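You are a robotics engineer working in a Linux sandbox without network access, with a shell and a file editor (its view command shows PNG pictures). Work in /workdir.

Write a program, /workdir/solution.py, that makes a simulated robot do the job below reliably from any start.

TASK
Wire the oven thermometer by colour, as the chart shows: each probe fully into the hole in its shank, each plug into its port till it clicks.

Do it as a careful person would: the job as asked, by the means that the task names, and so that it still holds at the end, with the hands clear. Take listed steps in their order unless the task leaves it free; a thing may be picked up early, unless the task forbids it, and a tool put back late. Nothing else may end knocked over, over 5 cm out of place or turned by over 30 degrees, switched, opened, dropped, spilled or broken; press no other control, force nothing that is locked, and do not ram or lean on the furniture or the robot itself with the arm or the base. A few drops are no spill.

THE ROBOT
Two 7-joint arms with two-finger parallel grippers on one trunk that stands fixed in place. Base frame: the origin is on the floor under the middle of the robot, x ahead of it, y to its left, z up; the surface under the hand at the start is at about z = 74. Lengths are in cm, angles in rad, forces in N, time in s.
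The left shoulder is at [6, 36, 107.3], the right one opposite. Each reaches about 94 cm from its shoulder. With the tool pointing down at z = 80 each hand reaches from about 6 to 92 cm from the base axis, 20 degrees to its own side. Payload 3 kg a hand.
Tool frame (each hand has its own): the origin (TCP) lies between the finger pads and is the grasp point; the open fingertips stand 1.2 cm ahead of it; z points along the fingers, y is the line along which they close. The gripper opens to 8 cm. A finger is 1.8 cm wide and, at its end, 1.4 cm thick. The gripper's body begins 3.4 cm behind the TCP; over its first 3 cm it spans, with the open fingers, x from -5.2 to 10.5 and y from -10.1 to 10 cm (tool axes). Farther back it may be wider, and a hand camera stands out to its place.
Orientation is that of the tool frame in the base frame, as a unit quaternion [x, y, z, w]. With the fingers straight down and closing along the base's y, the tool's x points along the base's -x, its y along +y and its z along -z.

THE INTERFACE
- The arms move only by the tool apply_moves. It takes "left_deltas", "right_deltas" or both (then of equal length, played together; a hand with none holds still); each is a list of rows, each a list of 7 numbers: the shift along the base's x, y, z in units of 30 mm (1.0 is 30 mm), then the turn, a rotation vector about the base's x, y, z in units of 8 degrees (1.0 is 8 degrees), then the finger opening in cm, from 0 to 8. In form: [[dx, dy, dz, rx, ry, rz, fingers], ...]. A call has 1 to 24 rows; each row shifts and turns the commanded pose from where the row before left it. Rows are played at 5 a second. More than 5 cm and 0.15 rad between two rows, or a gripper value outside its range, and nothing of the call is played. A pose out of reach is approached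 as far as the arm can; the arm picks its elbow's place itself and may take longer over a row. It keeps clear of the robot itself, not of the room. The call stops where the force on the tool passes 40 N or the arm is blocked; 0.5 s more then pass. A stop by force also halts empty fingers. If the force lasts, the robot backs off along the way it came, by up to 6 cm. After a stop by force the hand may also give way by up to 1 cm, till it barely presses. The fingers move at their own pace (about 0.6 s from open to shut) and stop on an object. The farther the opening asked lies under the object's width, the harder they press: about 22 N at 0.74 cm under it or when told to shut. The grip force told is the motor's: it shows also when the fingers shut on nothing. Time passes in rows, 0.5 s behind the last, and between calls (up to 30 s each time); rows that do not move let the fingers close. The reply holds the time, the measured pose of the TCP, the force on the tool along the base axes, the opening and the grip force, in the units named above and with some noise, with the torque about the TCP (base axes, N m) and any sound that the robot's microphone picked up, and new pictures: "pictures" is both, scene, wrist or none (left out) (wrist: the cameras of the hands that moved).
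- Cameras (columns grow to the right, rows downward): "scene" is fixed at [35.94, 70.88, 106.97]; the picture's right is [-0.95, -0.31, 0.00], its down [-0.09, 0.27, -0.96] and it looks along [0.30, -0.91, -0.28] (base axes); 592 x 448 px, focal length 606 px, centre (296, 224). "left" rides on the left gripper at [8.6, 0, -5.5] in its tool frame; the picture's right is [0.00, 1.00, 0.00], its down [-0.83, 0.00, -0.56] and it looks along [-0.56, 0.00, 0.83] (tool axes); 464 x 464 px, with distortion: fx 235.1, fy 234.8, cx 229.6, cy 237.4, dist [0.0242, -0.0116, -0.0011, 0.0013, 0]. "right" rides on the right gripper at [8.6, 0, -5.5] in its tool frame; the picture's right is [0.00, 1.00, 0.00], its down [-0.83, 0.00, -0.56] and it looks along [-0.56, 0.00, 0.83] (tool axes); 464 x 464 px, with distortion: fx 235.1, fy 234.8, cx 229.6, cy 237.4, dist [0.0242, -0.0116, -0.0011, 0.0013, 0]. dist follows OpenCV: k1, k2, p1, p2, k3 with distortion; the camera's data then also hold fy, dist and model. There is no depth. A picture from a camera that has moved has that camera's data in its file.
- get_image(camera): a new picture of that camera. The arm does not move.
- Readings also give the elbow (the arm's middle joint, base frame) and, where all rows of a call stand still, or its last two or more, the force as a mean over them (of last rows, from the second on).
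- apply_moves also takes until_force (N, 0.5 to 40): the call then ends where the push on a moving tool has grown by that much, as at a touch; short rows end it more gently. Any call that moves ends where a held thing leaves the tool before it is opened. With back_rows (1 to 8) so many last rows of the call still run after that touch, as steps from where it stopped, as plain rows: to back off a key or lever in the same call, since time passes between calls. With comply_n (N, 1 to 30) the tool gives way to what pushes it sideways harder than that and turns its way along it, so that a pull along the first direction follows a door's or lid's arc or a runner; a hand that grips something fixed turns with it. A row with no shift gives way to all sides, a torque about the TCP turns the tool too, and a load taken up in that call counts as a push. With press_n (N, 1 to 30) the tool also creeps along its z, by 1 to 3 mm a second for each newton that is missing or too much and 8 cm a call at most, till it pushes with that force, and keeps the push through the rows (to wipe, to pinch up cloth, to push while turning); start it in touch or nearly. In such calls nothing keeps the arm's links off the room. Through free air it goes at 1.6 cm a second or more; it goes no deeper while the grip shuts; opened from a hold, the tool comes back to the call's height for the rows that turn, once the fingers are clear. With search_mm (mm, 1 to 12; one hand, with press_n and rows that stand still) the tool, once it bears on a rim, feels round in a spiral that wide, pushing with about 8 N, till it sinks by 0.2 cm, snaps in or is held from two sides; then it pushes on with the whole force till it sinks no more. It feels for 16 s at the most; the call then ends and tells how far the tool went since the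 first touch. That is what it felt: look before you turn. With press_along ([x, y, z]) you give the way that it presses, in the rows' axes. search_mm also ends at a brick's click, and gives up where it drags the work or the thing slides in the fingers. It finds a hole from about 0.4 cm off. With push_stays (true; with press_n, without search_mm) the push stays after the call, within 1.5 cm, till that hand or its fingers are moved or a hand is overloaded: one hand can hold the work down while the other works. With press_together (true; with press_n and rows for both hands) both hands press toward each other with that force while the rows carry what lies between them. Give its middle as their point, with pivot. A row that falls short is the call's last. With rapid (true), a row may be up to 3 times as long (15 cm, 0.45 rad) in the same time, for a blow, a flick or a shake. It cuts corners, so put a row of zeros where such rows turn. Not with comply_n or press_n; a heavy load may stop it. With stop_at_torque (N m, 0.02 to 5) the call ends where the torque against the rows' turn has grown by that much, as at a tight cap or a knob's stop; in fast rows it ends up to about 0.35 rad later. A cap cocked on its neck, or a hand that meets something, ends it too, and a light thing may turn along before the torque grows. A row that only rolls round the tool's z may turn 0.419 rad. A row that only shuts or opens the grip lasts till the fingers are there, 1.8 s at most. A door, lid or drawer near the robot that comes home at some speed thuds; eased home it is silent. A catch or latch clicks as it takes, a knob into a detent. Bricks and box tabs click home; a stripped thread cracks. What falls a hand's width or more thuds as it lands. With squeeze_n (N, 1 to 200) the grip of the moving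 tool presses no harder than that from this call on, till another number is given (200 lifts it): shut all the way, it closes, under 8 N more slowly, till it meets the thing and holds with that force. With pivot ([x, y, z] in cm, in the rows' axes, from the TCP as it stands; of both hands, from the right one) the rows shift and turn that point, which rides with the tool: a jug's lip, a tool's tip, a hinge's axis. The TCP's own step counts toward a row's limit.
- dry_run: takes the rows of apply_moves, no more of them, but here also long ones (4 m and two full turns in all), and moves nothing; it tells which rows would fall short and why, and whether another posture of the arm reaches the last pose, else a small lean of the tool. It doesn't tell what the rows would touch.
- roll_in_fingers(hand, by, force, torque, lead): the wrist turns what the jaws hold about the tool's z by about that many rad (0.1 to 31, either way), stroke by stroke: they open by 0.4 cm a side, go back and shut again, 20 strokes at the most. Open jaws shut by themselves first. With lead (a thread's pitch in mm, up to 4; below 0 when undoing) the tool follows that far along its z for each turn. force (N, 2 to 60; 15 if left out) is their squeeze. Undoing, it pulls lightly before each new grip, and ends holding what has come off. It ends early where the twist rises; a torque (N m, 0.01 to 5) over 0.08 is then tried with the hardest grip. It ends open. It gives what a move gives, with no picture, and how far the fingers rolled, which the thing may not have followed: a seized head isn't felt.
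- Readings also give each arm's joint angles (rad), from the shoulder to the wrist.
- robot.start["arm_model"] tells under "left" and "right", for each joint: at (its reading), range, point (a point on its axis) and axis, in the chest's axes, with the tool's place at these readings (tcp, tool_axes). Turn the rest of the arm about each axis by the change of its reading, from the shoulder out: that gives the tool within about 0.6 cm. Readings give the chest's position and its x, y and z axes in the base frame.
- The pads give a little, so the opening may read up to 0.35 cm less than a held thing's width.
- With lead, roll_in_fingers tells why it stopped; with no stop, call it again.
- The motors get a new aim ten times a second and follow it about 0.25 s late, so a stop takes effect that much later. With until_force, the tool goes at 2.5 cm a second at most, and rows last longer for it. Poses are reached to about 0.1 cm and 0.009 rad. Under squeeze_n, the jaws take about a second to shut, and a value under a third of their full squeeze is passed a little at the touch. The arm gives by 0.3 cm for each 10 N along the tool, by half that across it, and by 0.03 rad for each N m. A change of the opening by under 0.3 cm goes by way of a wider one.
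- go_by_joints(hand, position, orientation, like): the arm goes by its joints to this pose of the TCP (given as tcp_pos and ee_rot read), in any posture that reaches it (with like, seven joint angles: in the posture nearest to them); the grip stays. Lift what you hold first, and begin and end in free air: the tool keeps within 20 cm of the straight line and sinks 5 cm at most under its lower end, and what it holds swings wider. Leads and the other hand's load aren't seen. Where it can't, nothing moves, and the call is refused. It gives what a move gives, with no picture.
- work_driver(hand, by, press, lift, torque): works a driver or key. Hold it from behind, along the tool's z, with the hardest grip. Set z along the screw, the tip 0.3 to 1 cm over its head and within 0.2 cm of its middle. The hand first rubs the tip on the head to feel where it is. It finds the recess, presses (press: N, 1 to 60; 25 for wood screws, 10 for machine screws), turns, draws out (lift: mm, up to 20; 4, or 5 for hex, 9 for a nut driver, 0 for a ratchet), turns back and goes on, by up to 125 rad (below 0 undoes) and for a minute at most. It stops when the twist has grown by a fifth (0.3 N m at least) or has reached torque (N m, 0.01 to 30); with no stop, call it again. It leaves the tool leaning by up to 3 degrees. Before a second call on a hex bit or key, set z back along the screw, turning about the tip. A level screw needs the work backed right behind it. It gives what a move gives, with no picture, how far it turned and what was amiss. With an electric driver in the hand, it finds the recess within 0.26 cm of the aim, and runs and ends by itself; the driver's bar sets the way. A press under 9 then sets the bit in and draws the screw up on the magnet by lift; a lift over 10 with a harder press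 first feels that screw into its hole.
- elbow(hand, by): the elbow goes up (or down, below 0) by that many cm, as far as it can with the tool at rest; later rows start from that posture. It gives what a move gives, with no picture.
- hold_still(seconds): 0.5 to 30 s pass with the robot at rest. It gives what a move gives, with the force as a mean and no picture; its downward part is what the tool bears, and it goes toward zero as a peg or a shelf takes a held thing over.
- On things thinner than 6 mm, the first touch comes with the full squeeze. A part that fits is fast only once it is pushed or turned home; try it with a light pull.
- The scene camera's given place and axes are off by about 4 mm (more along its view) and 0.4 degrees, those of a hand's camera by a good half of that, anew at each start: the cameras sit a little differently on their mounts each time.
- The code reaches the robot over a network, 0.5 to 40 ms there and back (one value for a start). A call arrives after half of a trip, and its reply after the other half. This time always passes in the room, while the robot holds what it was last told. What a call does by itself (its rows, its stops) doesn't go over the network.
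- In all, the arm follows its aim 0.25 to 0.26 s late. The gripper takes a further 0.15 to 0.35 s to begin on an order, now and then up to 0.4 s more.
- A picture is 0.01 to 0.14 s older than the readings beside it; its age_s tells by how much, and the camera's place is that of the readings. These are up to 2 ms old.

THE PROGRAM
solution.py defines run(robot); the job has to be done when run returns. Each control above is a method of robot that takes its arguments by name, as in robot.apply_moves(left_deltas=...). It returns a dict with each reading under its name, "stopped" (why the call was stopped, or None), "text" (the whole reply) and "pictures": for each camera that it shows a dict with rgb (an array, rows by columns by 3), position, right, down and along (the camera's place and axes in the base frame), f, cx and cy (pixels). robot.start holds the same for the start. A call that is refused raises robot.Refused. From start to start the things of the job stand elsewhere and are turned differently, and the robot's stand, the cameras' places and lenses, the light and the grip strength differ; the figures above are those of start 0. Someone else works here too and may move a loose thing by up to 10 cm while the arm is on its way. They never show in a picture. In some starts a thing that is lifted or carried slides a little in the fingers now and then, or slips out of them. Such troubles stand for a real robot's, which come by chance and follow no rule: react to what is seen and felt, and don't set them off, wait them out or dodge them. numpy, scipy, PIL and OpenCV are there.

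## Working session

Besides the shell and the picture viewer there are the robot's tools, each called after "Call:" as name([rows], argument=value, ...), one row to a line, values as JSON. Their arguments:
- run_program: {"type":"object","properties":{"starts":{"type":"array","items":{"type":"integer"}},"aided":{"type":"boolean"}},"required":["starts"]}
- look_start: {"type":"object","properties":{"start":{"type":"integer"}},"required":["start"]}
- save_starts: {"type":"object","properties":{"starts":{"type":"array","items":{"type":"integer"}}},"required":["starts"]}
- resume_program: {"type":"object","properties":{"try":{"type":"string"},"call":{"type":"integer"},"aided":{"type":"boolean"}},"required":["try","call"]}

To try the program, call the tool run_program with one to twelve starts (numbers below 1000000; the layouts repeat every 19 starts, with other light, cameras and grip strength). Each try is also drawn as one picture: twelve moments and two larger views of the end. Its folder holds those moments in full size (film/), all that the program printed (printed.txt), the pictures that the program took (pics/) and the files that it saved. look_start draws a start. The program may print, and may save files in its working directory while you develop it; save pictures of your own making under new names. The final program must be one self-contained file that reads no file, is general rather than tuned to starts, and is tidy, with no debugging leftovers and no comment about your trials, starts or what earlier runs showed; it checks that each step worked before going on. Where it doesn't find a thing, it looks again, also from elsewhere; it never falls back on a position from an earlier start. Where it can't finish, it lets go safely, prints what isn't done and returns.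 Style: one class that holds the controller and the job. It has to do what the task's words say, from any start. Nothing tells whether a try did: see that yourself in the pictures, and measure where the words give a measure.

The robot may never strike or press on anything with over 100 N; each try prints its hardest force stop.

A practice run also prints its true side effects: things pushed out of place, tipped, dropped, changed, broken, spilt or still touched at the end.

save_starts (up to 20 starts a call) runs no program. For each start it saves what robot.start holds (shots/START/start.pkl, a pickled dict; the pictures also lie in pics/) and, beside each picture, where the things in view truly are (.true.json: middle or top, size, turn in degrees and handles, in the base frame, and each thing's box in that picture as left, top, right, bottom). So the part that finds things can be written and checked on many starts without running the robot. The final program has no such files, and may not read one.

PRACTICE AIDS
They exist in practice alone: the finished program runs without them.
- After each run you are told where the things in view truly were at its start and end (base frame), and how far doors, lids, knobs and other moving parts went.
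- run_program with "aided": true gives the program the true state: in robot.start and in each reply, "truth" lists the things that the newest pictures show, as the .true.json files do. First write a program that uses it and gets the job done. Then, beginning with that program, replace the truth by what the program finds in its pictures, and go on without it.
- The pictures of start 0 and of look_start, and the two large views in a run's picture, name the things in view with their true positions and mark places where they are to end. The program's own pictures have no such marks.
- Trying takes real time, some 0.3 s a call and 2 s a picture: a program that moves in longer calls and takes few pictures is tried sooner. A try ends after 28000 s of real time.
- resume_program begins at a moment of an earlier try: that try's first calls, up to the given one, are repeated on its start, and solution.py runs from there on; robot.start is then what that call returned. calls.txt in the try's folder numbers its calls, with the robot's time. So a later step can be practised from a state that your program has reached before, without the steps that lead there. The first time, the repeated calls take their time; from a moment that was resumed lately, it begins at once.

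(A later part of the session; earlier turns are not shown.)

View /workdir/view/s0.png

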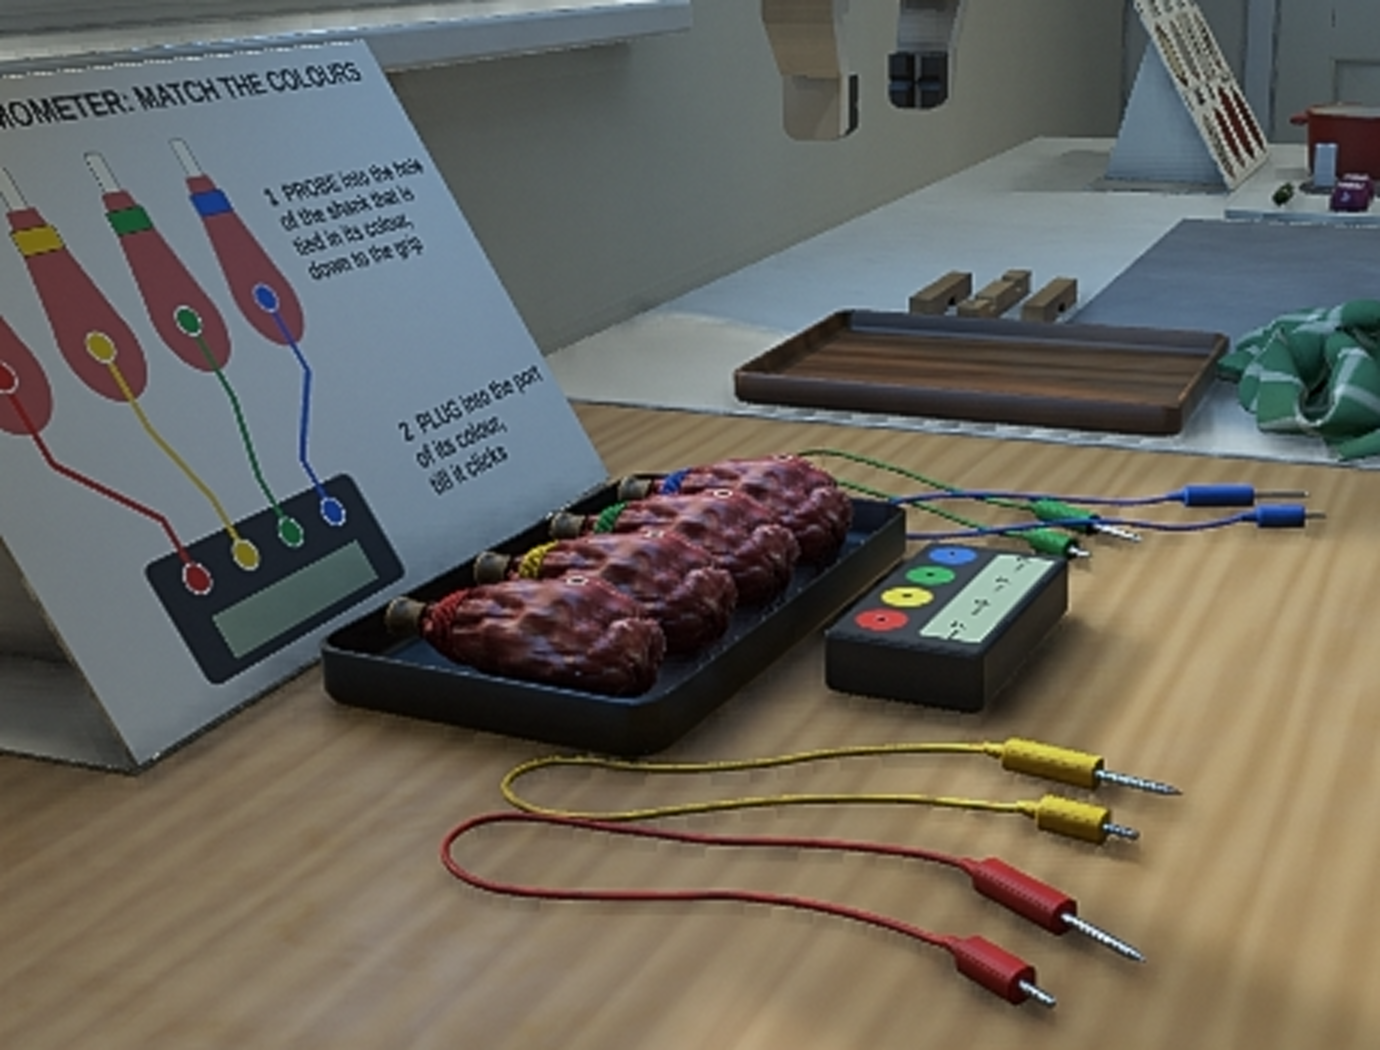

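View /workdir/view/m0.png

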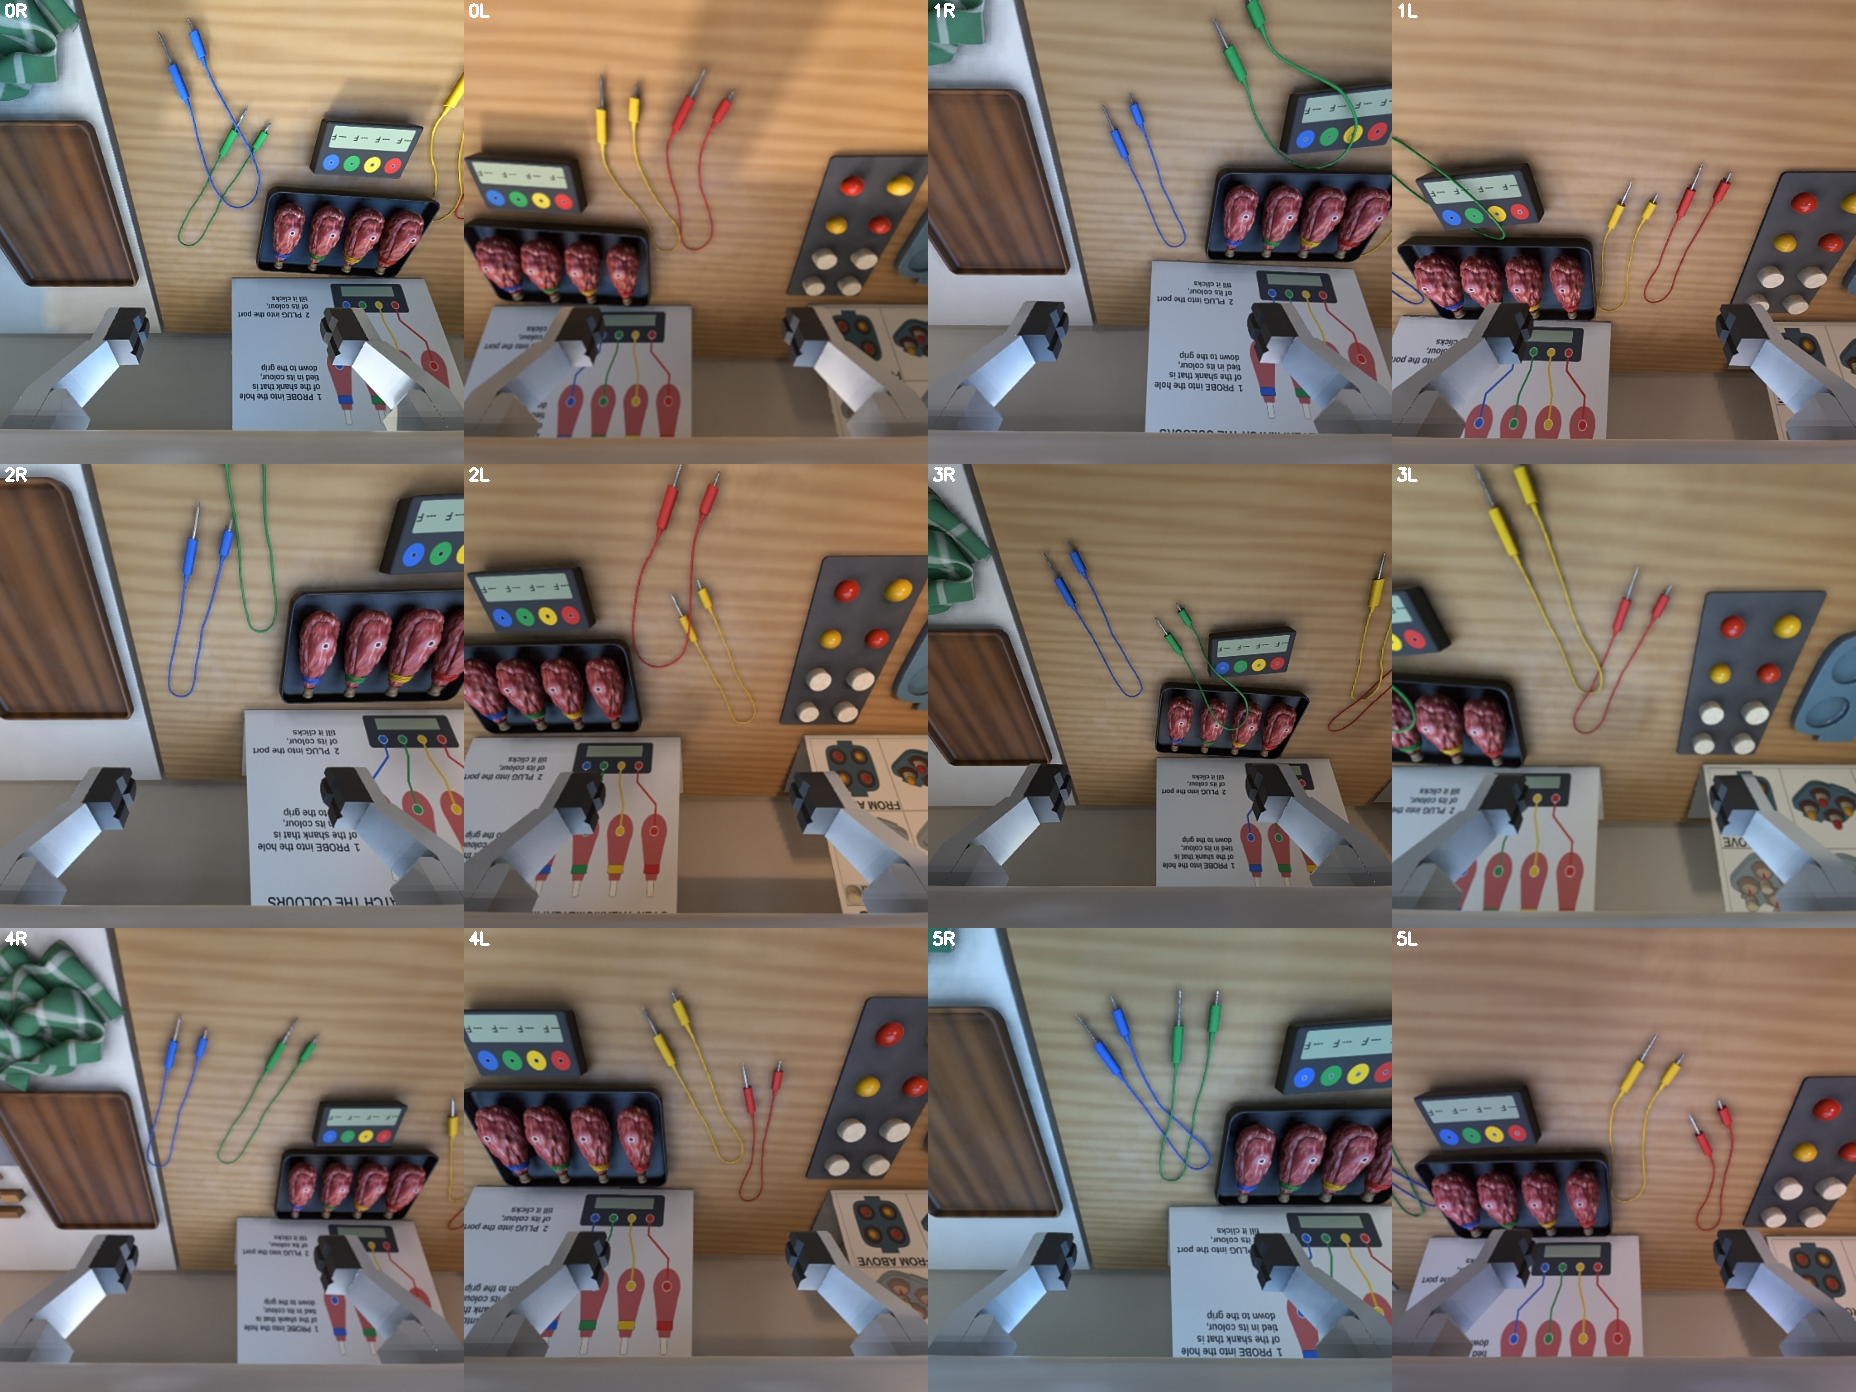

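View /workdir/view/m1.png

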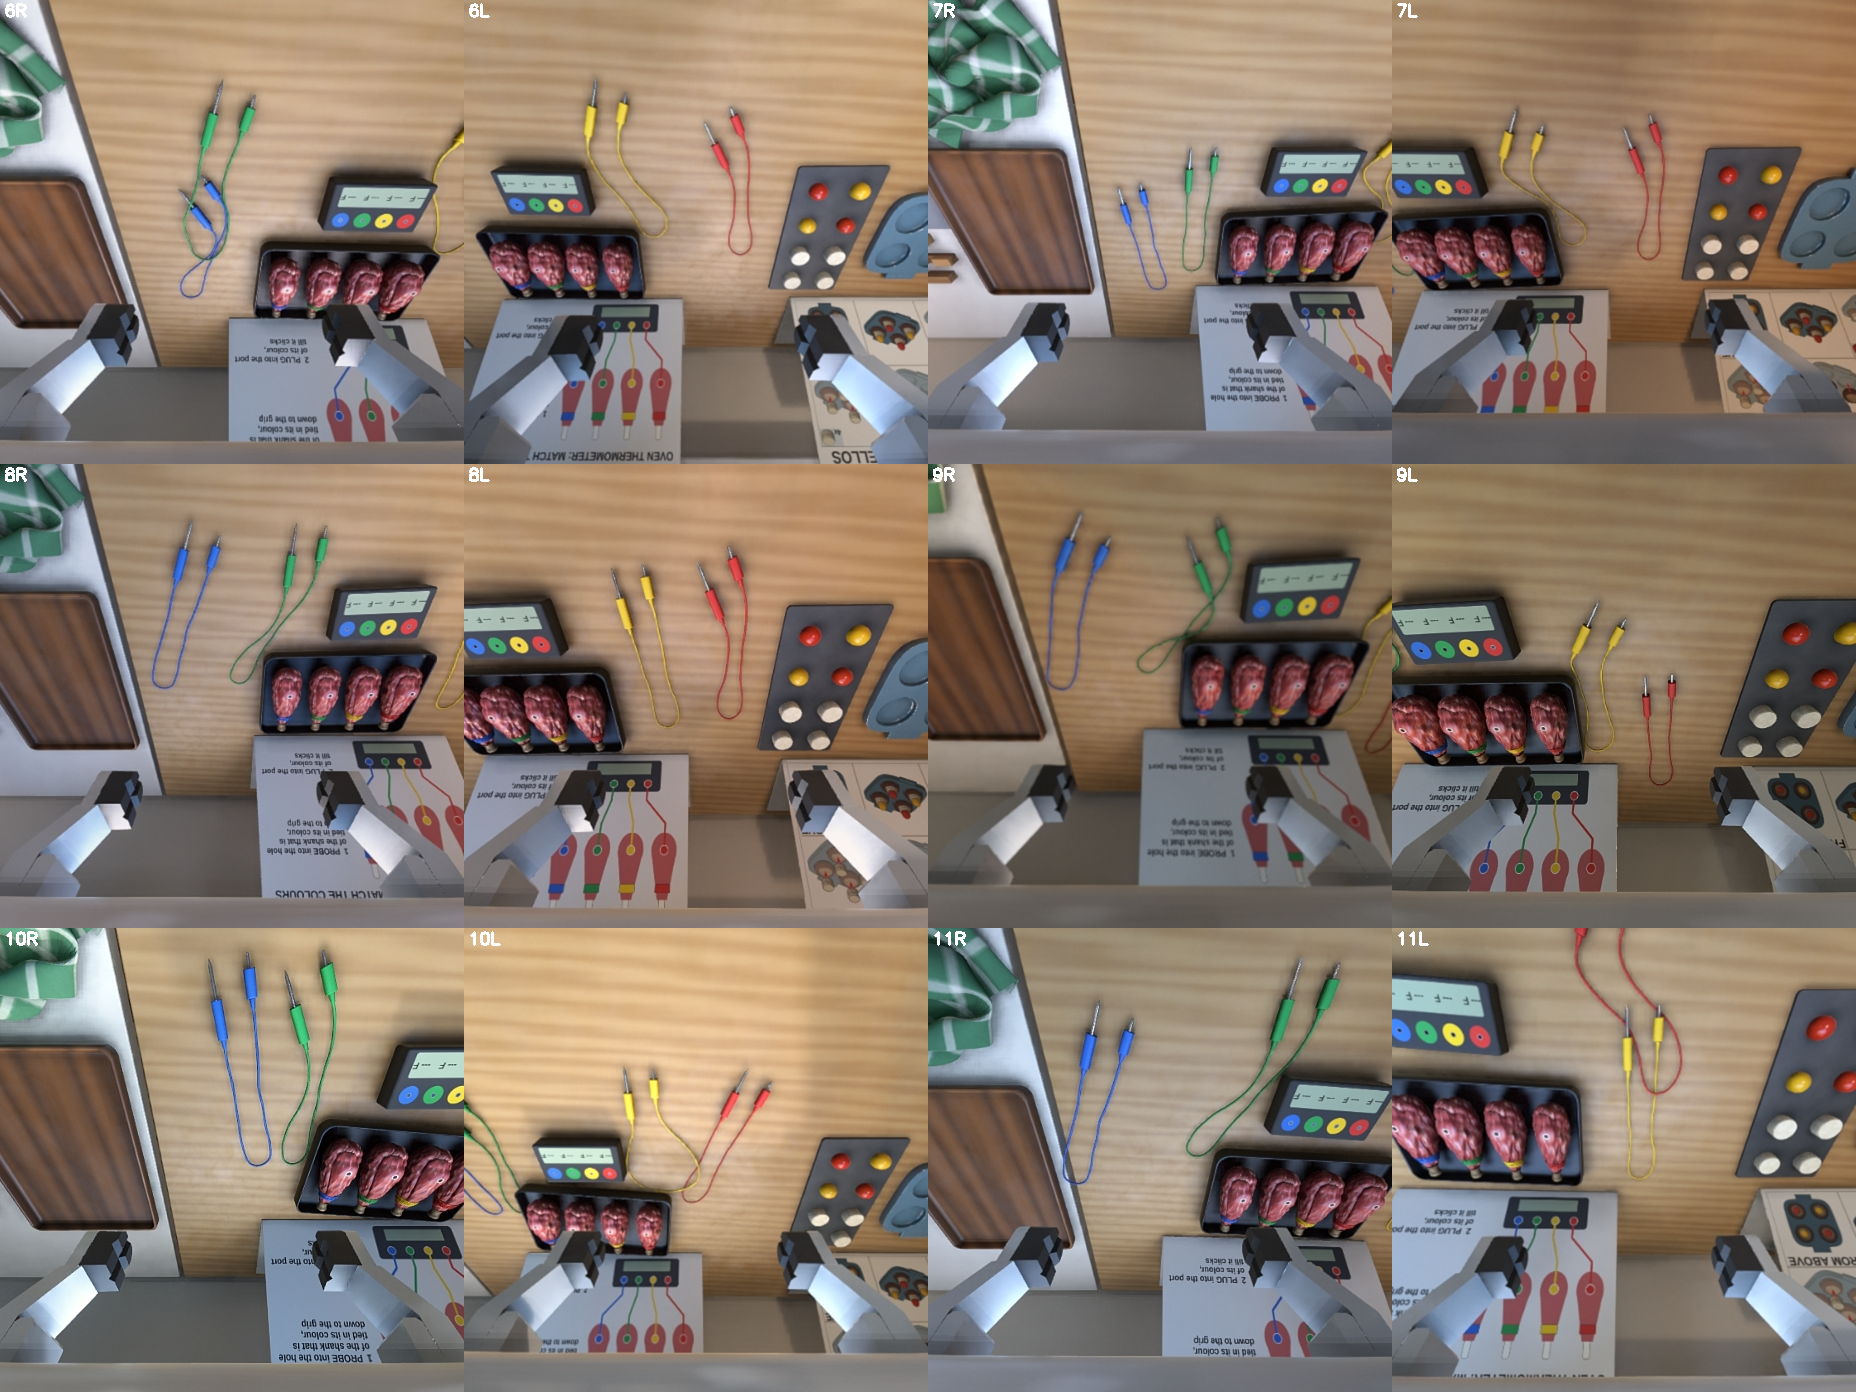

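View /workdir/view/m2.png

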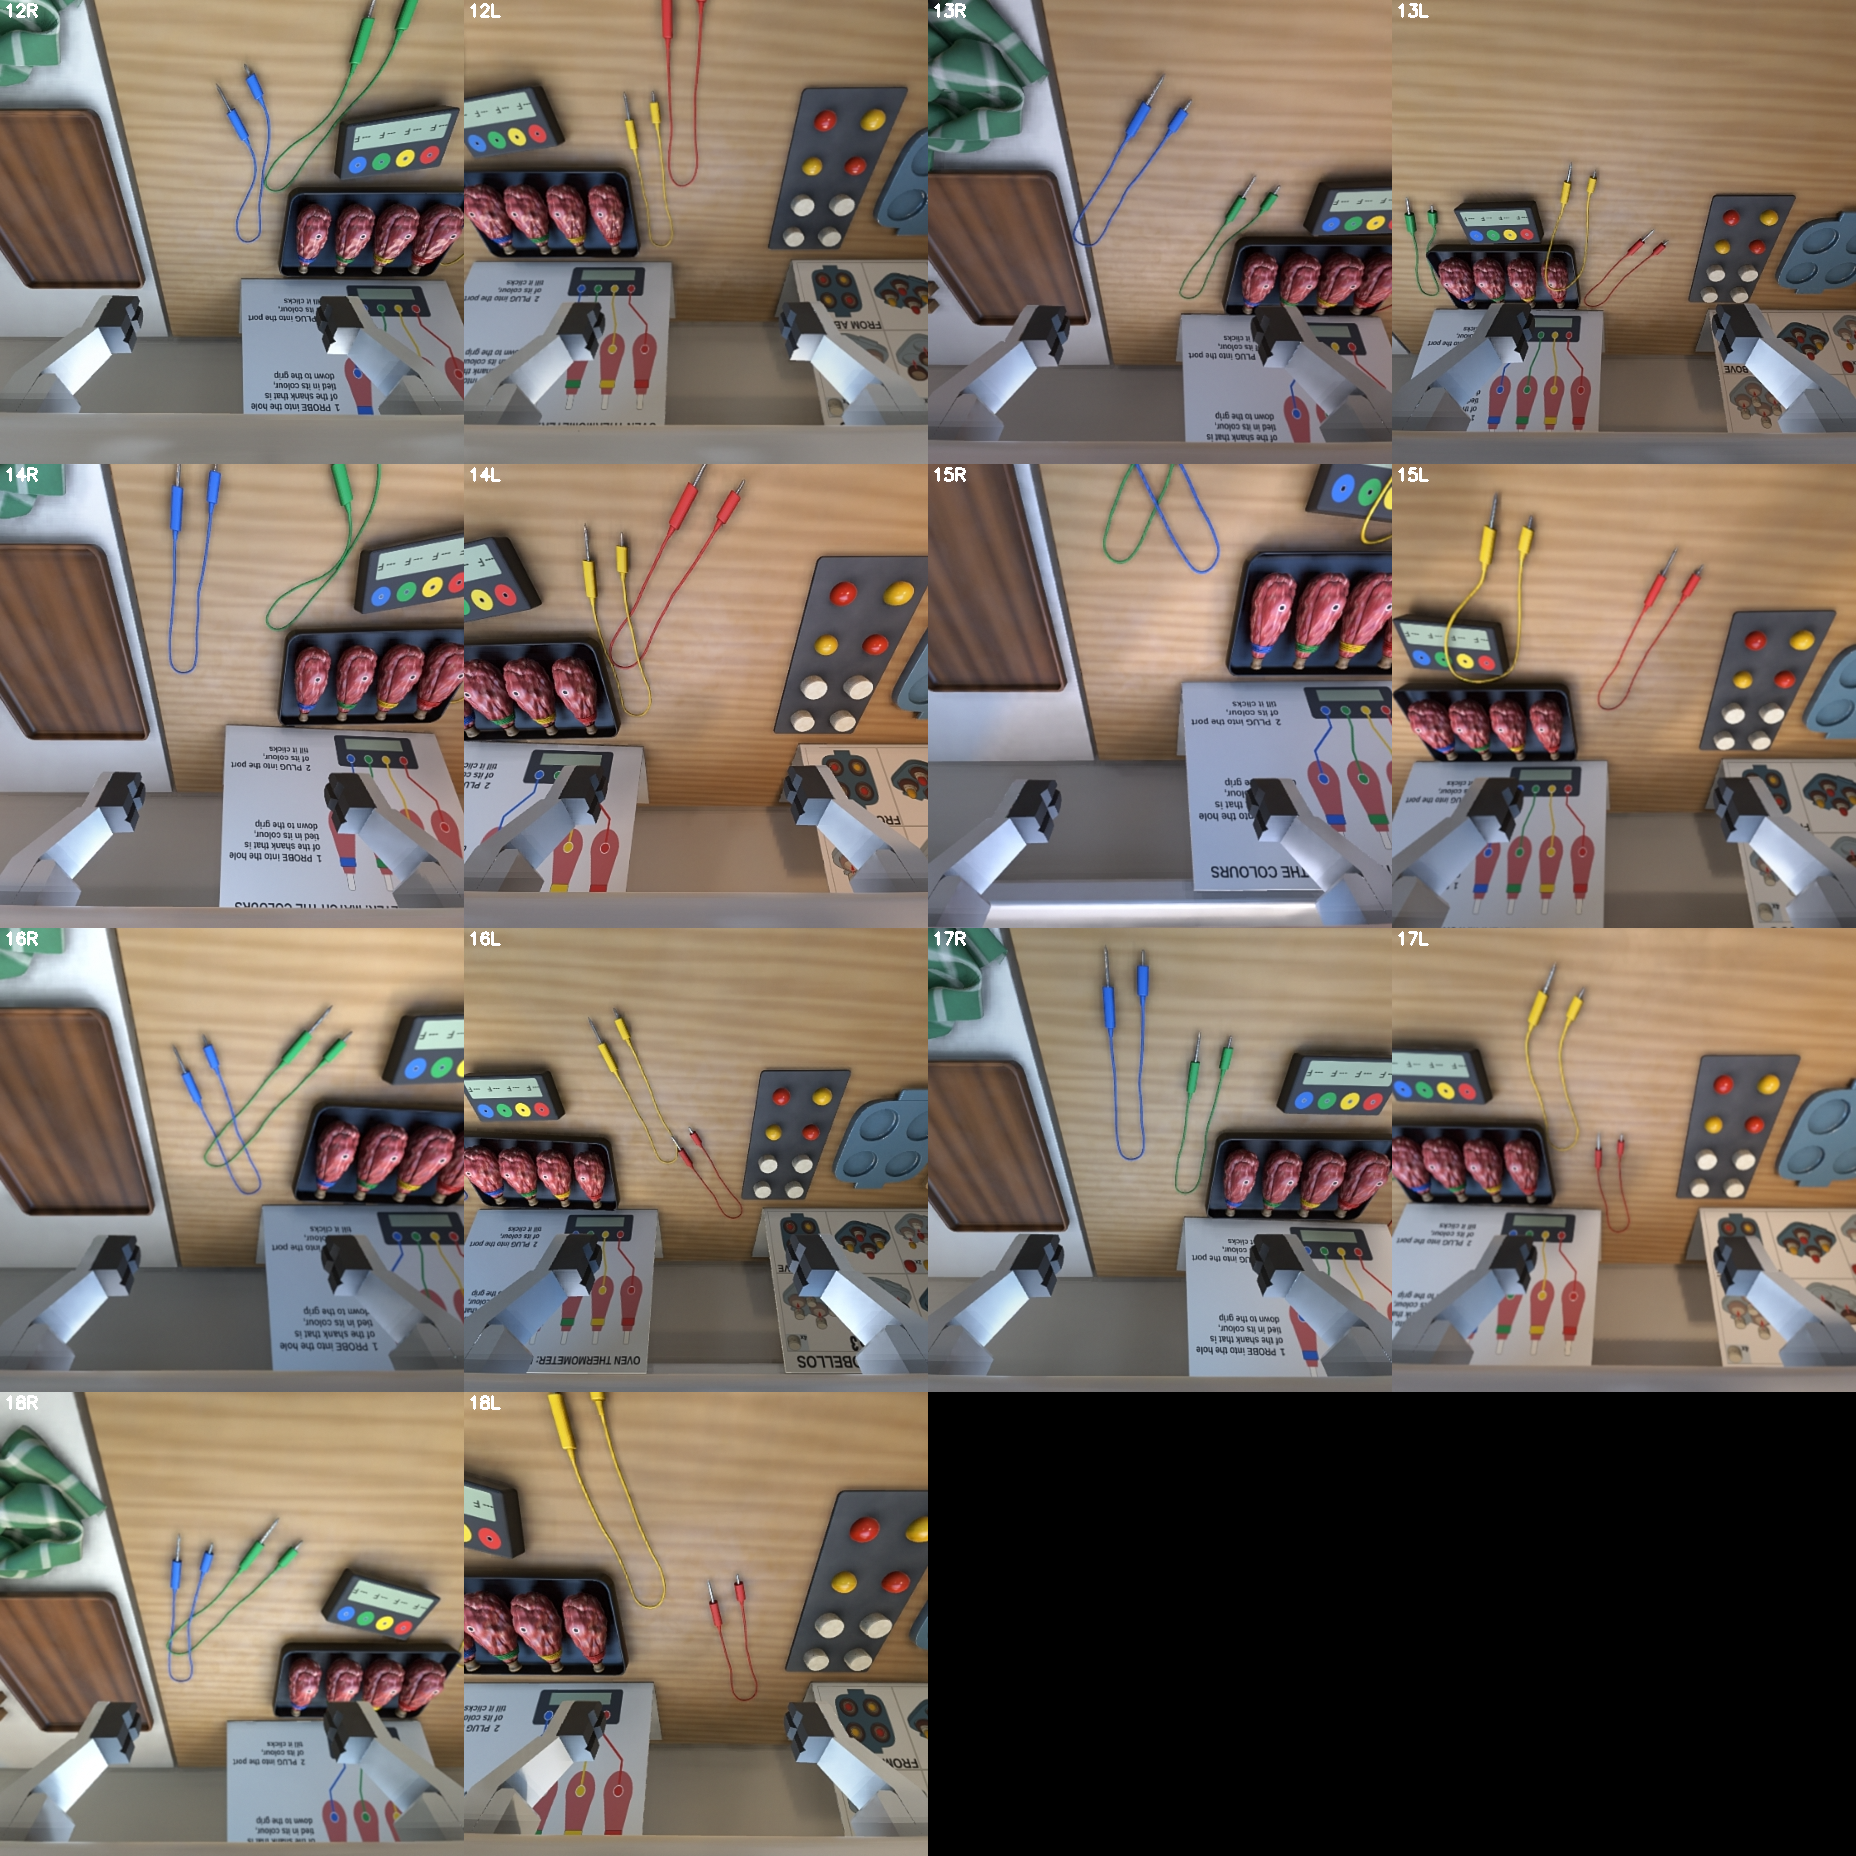

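View /workdir/view/ms.png

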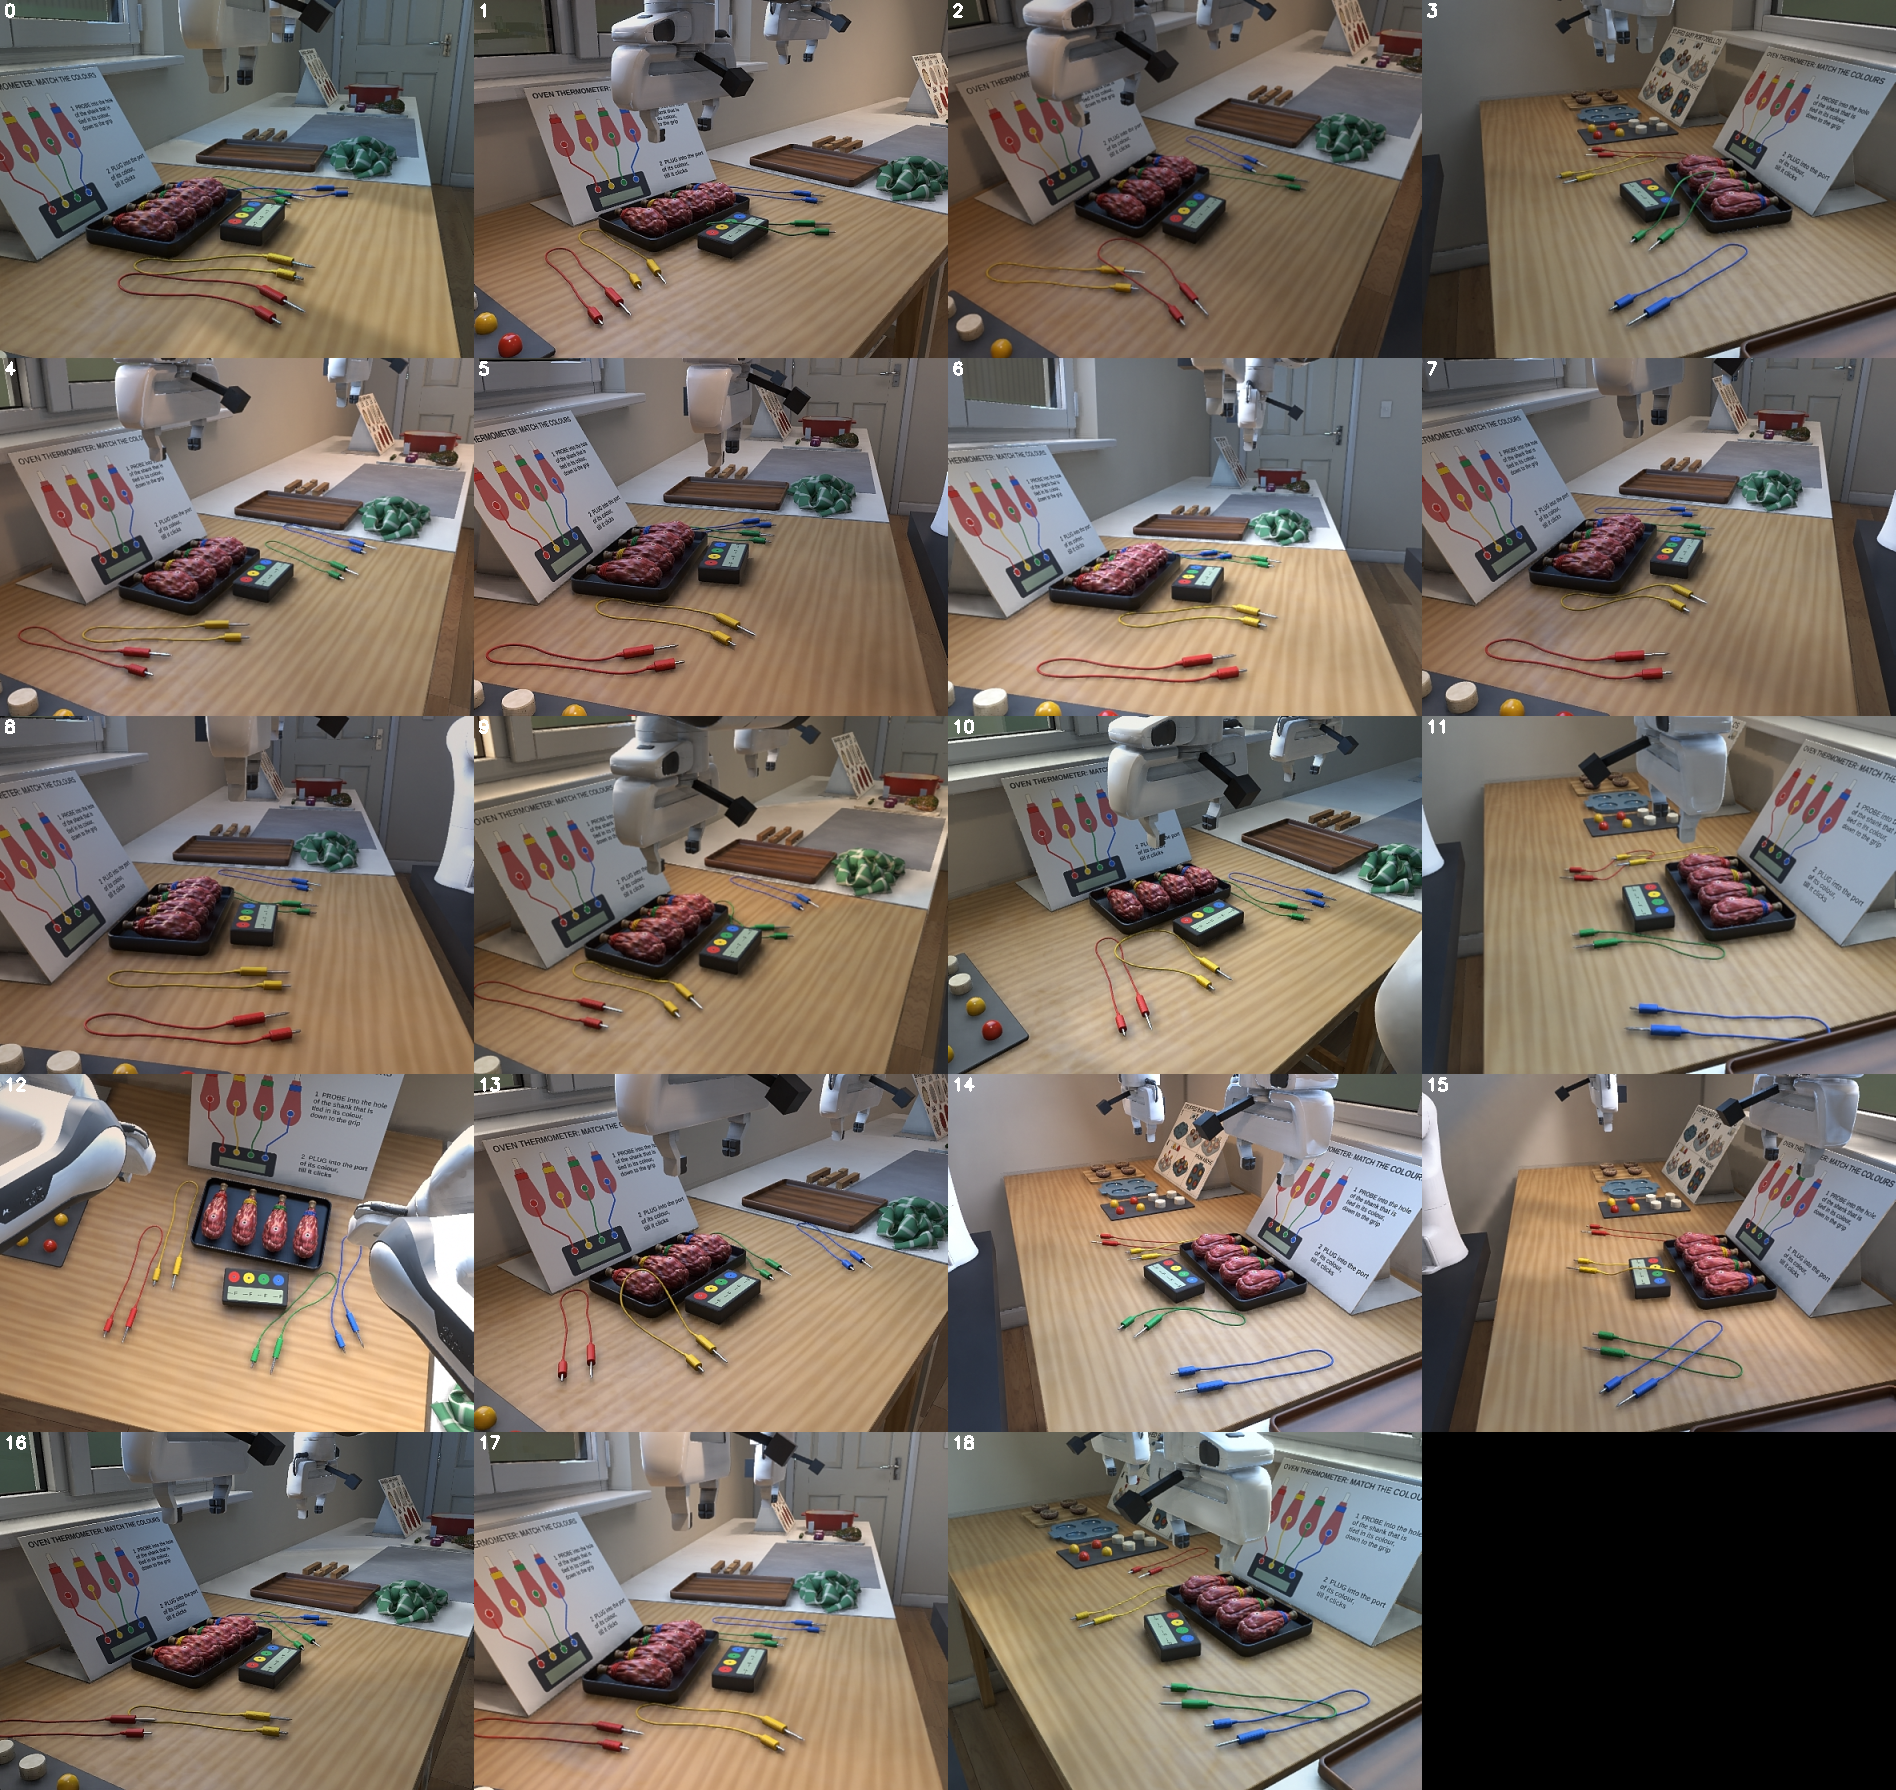

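```bash
cd /workdir; cat > tools/base.py <<'EOF'
import numpy as np, pickle, time
from scipy.spatial.transform import Rotation as Rot
np.set_printoptions(precision=2, suppress=True, linewidth=200)
def unit(v):
    v=np.asarray(v,float); return v/np.linalg.norm(v)
def frame(z,x):
    z=unit(z); x=np.asarray(x,float); x=unit(x-z*(x@z)); return np.column_stack([x,np.cross(z,x),z])
CAM=np.array([8.6,0,-5.5]); CAMAX=np.array([[0,1,0],[-.8278,0,-.561],[-.561,0,.8278]]).T
def look_pose(eye,target,up):
    along=unit(np.array(target,float)-eye); d=-np.array(up,float); d=unit(d-along*(d@along))
    C=np.column_stack([np.cross(d,along),d,along]); R=C@CAMAX.T
    R=Rot.from_matrix(R).as_matrix()
    return np.array(eye)-R@CAM,R
class B:
    def __init__(s,robot):
        s.r=robot; s.last=robot.start; s.grip={h:robot.start[h+'_grip_width'] for h in('left','right')}
        s.grip={h:min(8,max(0,g)) for h,g in s.grip.items()}
        s.log=[]; s.truth={}; s.take(robot.start)
    def take(s,rep):
        if 'left_tcp_pos' in rep: s.last=rep
        for t in rep.get('truth',[]) or []: s.truth[t['name']]=t
        return rep
    def pose(s,h):
        return np.array(s.last[h+'_tcp_pos']),Rot.from_quat(s.last[h+'_ee_rot']).as_matrix()
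    def rows(s,p0,R0,p,R,g,step=3.0,astep=0.12):
        dp=np.array(p)-p0; rv=Rot.from_matrix(R@R0.T).as_rotvec()
        n=int(max(1,np.ceil(np.linalg.norm(dp)/step),np.ceil(np.linalg.norm(rv)/astep)))
        return [list(dp/n/3)+list(rv/n/np.radians(8))+[g]]*n
    def go(s,h,p,R=None,g=None,step=3.0,astep=0.12,quiet=False,**kw):
        p0,R0=s.pose(h)
        if R is None: R=R0
        if g is not None: s.grip[h]=g
        rows=[[float(v) for v in r] for r in s.rows(p0,R0,p,R,s.grip[h],step,astep)]
        for i in range(0,len(rows),24):
            rep=s.take(s.r.apply_moves(**{h+'_deltas':rows[i:i+24]},**kw))
            if rep['stopped']: break
        p1,R1=s.pose(h)
        if not quiet: print(f"go {h} t={rep['time']} to {np.array(p)} err {p1-p} rot {np.degrees(Rot.from_matrix(R1@R.T).as_rotvec())} F {rep[h+'_contact_force']} w {rep[h+'_grip_width']} ff {rep[h+'_finger_force']} q {rep[h+'_joint angles']} stop {rep['stopped']}")
        return rep
    def shot(s,cam,tag=''):
        rep=s.r.get_image(camera=cam); s.take(rep)
        s.log.append(dict(tag=tag,cam=cam,pic=rep['pictures'][cam],read={k:v for k,v in s.last.items() if k not in('pictures','text','truth')},truth=rep.get('truth')))
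        return rep
    def save(s):
        pickle.dump(s.log,open('log.pkl','wb'))
EOF
cat > /tmp/e1.py <<'EOF'
def run(robot):
    b=B(robot)
    print(robot.start.keys())
    print(robot.start['truth'])
    D=frame([0,0,-1],[-1,0,0])
    try:
        rep=b.go('left',[50,12,92],D,g=1.2); print(rep['text']); print(rep.keys())
        p,R=look_pose(np.array([47.,-14,96]),[47,12,96],[0,0,-1])
        print(p,R)
        print(robot.dry_run(right_deltas=[[float(v) for v in r] for r in b.rows(*b.pose('right'),p,R,8,100,6)]))
        b.go('right',p,R)
        rep=b.shot('right','side'); print(rep['text'],rep.keys())
        p,R=look_pose(np.array([48.,-6,92]),[48,12,92],[0,0,-1]); b.go('right',p,R); b.shot('right','side2')
        b.shot('scene'); b.shot('left')
        b.go('right',[50,-25,100],D)
        b.go('left',[50,14,90],D,g=8)
        for eye,t,up in [([62,-3,88],[60.3,-5.6,77.2],[-1,0,0]),([66,-2,93],[73,-2,80],[-1,0,0]),([46,12,88],[49,8,74.6],[-1,0,0])]:
            p,R=look_pose(np.array(eye,float),t,up); b.go('left',p+[0,0,3],R); b.go('left',p,R); b.shot('left')
    finally:
        b.save()
EOF
cat tools/base.py /tmp/e1.py > solution.py
```

```text
(no output)
```

Call:
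run_program(starts=[0], aided=true)

```text
start 0: the program ran to its end; ended at 20 s after 19 calls; force stops 0; side effects: none; picture: runs/002_start0/film.png
truly, at the start (base frame, cm): red probe lead middle [61.5, 17.1, 74.2]; red plug middle [48.8, 21.0, 74.6], turned 59.0 degrees; red probe middle [48.1, 16.7, 74.6], turned 59.0 degrees; yellow probe lead middle [62.1, 10.3, 74.2]; yellow plug middle [48.6, 10.1, 74.6], turned 79.0 degrees; yellow probe middle [49.4, 5.9, 74.6], turned 79.0 degrees; green probe lead middle [68.5, -29.6, 74.2]; green plug middle [56.8, -20.8, 74.6], turned 60.0 degrees; green probe middle [56.2, -25.0, 74.6], turned 60.0 degrees; blue probe lead middle [59.6, -25.8, 74.5]; blue plug middle [45.6, -29.5, 74.6], turned 111.0 degrees; blue probe middle [48.5, -32.7, 74.6], turned 110.0 degrees; red-tied lamb shank middle [75.0, 5.1, 77.2], turned -4.0 degrees; blue-tied lamb shank middle [73.5, -15.2, 77.2], turned -4.0 degrees; oven thermometer middle [58.2, -5.6, 75.6], turned -94.0 degrees; red tomato half middle [58.5, 40.3, 75.7], turned 90.0 degrees
truly, at the end (base frame, cm): red probe lead middle [61.5, 17.1, 74.2]; red plug middle [48.8, 21.0, 74.6], turned 59.0 degrees; red probe middle [48.1, 16.7, 74.6], turned 59.0 degrees; yellow probe lead middle [62.1, 10.3, 74.2]; yellow plug middle [48.6, 10.1, 74.6], turned 79.0 degrees; yellow probe middle [49.4, 5.9, 74.6], turned 79.0 degrees; green probe lead middle [68.5, -29.6, 74.2]; green plug middle [56.8, -20.8, 74.6], turned 60.0 degrees; green probe middle [56.2, -25.0, 74.6], turned 60.0 degrees; blue probe lead middle [59.6, -25.8, 74.5]; blue plug middle [45.6, -29.5, 74.6], turned 111.0 degrees; blue probe middle [48.5, -32.7, 74.6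], turned 110.0 degrees; oven thermometer middle [58.2, -5.6, 75.6], turned -94.0 degrees; red-tied lamb shank middle [75.0, 5.1, 77.2], turned -4.0 degrees; yellow-tied lamb shank middle [74.5, -1.6, 77.2], turned -4.0 degrees; roasting tin middle [73.9, -5.1, 75.4], turned -94.0 degrees
': 110.0, 'tilt': 90, 'foot_top_z': [74.0, 75.3]}, {'name': 'oven thermometer', 'centre': [58.2, -5.6, 75.6], 'size': [13.5, 7.5, 3.2], 'yaw': -94.0, 'tilt': 0, 'foot_top_z': [74.0, 77.2]}, {'name': 'red-tied lamb shank', 'centre': [75.0, 5.1, 77.2], 'size': [13.5, 5.5, 5.5], 'yaw': -4.0, 'tilt': 0, 'foot_top_z': [74.4, 79.9]}, {'name': 'yellow-tied lamb shank', 'centre': [74.5, -1.6, 77.2], 'size': [13.5, 5.5, 5.5], 'yaw': -4.0, 'tilt': 0, 'foot_top_z': [74.4, 79.9]}, {'name': 'green-tied lamb shank', 'centre': [74.0, -8.4, 77.2], 'size': [13.5, 5.5, 5.5], 'yaw': -4.0, 'tilt': 0, 'foot_top_z': [74.4, 79.9]}], 'pictures': {}}
go right t=5.1 to [ 47.    -4.62 100.03] err [ 0.01 -0.13  0.08] rot [0.05 0.1  0.33] F [-0.8, -0.9, -0.1] w 7.97 ff 0.2 q [0.532, -0.056, -0.068, 2.471, 1.436, 0.843, -2.218] stop None
taken dict_keys(['stopped', 'text', 'taken', 'truth', 'pictures'])
go right t=6.4 to [48.    3.38 96.03] err [ 0.04 -0.03  0.09] rot [ 0.59 -0.57 -0.48] F [-3.0, -5.6, 3.7] w 7.97 ff 0.0 q [0.606, 0.157, 0.019, 2.311, 1.632, 0.733, -2.307] stop None
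go right t=9.9 to [ 50 -25 100] err [ 0.04  0.04 -0.15] rot [ 0.57  0.57 -0.34] F [0.3, -0.9, 0.3] w 7.97 ff 0.0 q [0.155, -0.18, 0.087, 2.473, 0.037, 0.855, 0.22] stop None
go left t=11.2 to [50 14 90] err [ 0.07 -0.06 -0.06] rot [0.   0.11 0.  ] F [-0.4, -0.2, 0.1] w 8.03 ff 0.1 q [0.29, 0.122, 0.171, 2.419, -0.037, 0.604, 0.49] stop None
go left t=13.9 to [64.57 -5.31 81.39] err [-1.2   1.64  0.7 ] rot [ 0.69 -3.25  0.36] F [-0.5, 0.0, 0.4] w 8.03 ff 0.1 q [0.372, 1.374, 0.3, 0.522, 0.188, 1.794, 0.421] stop None
go left t=14.6 to [64.57 -5.31 78.39] err [-1.2   1.62  3.61] rot [ 0.74 -3.13  0.46] F [-0.1, -0.4, 0.7] w 8.03 ff 0.1 q [0.374, 1.393, 0.311, 0.49, 0.178, 1.808, 0.424] stop None
go left t=16.4 to [74.   -2.   89.66] err [-0.12 -0.1  -0.08] rot [ 0.22  0.13 -0.24] F [0.4, 0.2, 0.1] w 8.03 ff 0.1 q [0.421, 1.101, 0.178, 0.775, -0.113, 1.365, 0.534] stop None
go left t=17.2 to [74.   -2.   86.66] err [ 0.2   0.21 -0.04] rot [ 0.13 -0.09  0.34] F [-0.1, -0.2, -0.9] w 8.03 ff 0.1 q [0.417, 1.138, 0.173, 0.784, -0.113, 1.316, 0.536] stop None
go left t=19.6 to [51.91  9.62 83.02] err [-0.3  -0.13  0.12] rot [-0.11 -0.33  0.14] F [0.0, 0.5, 1.2] w 8.03 ff 0.1 q [-0.021, 0.496, 0.45, 2.119, 0.265, 0.838, 0.147] stop None
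go left t=20.5 to [51.91  9.62 80.02] err [ 0.07 -0.05 -0.  ] rot [-0.09  0.18 -0.41] F [0.2, -0.3, 0.7] w 8.03 ff 0.0 q [-0.003, 0.578, 0.428, 2.086, 0.239, 0.801, 0.138] stop None
```

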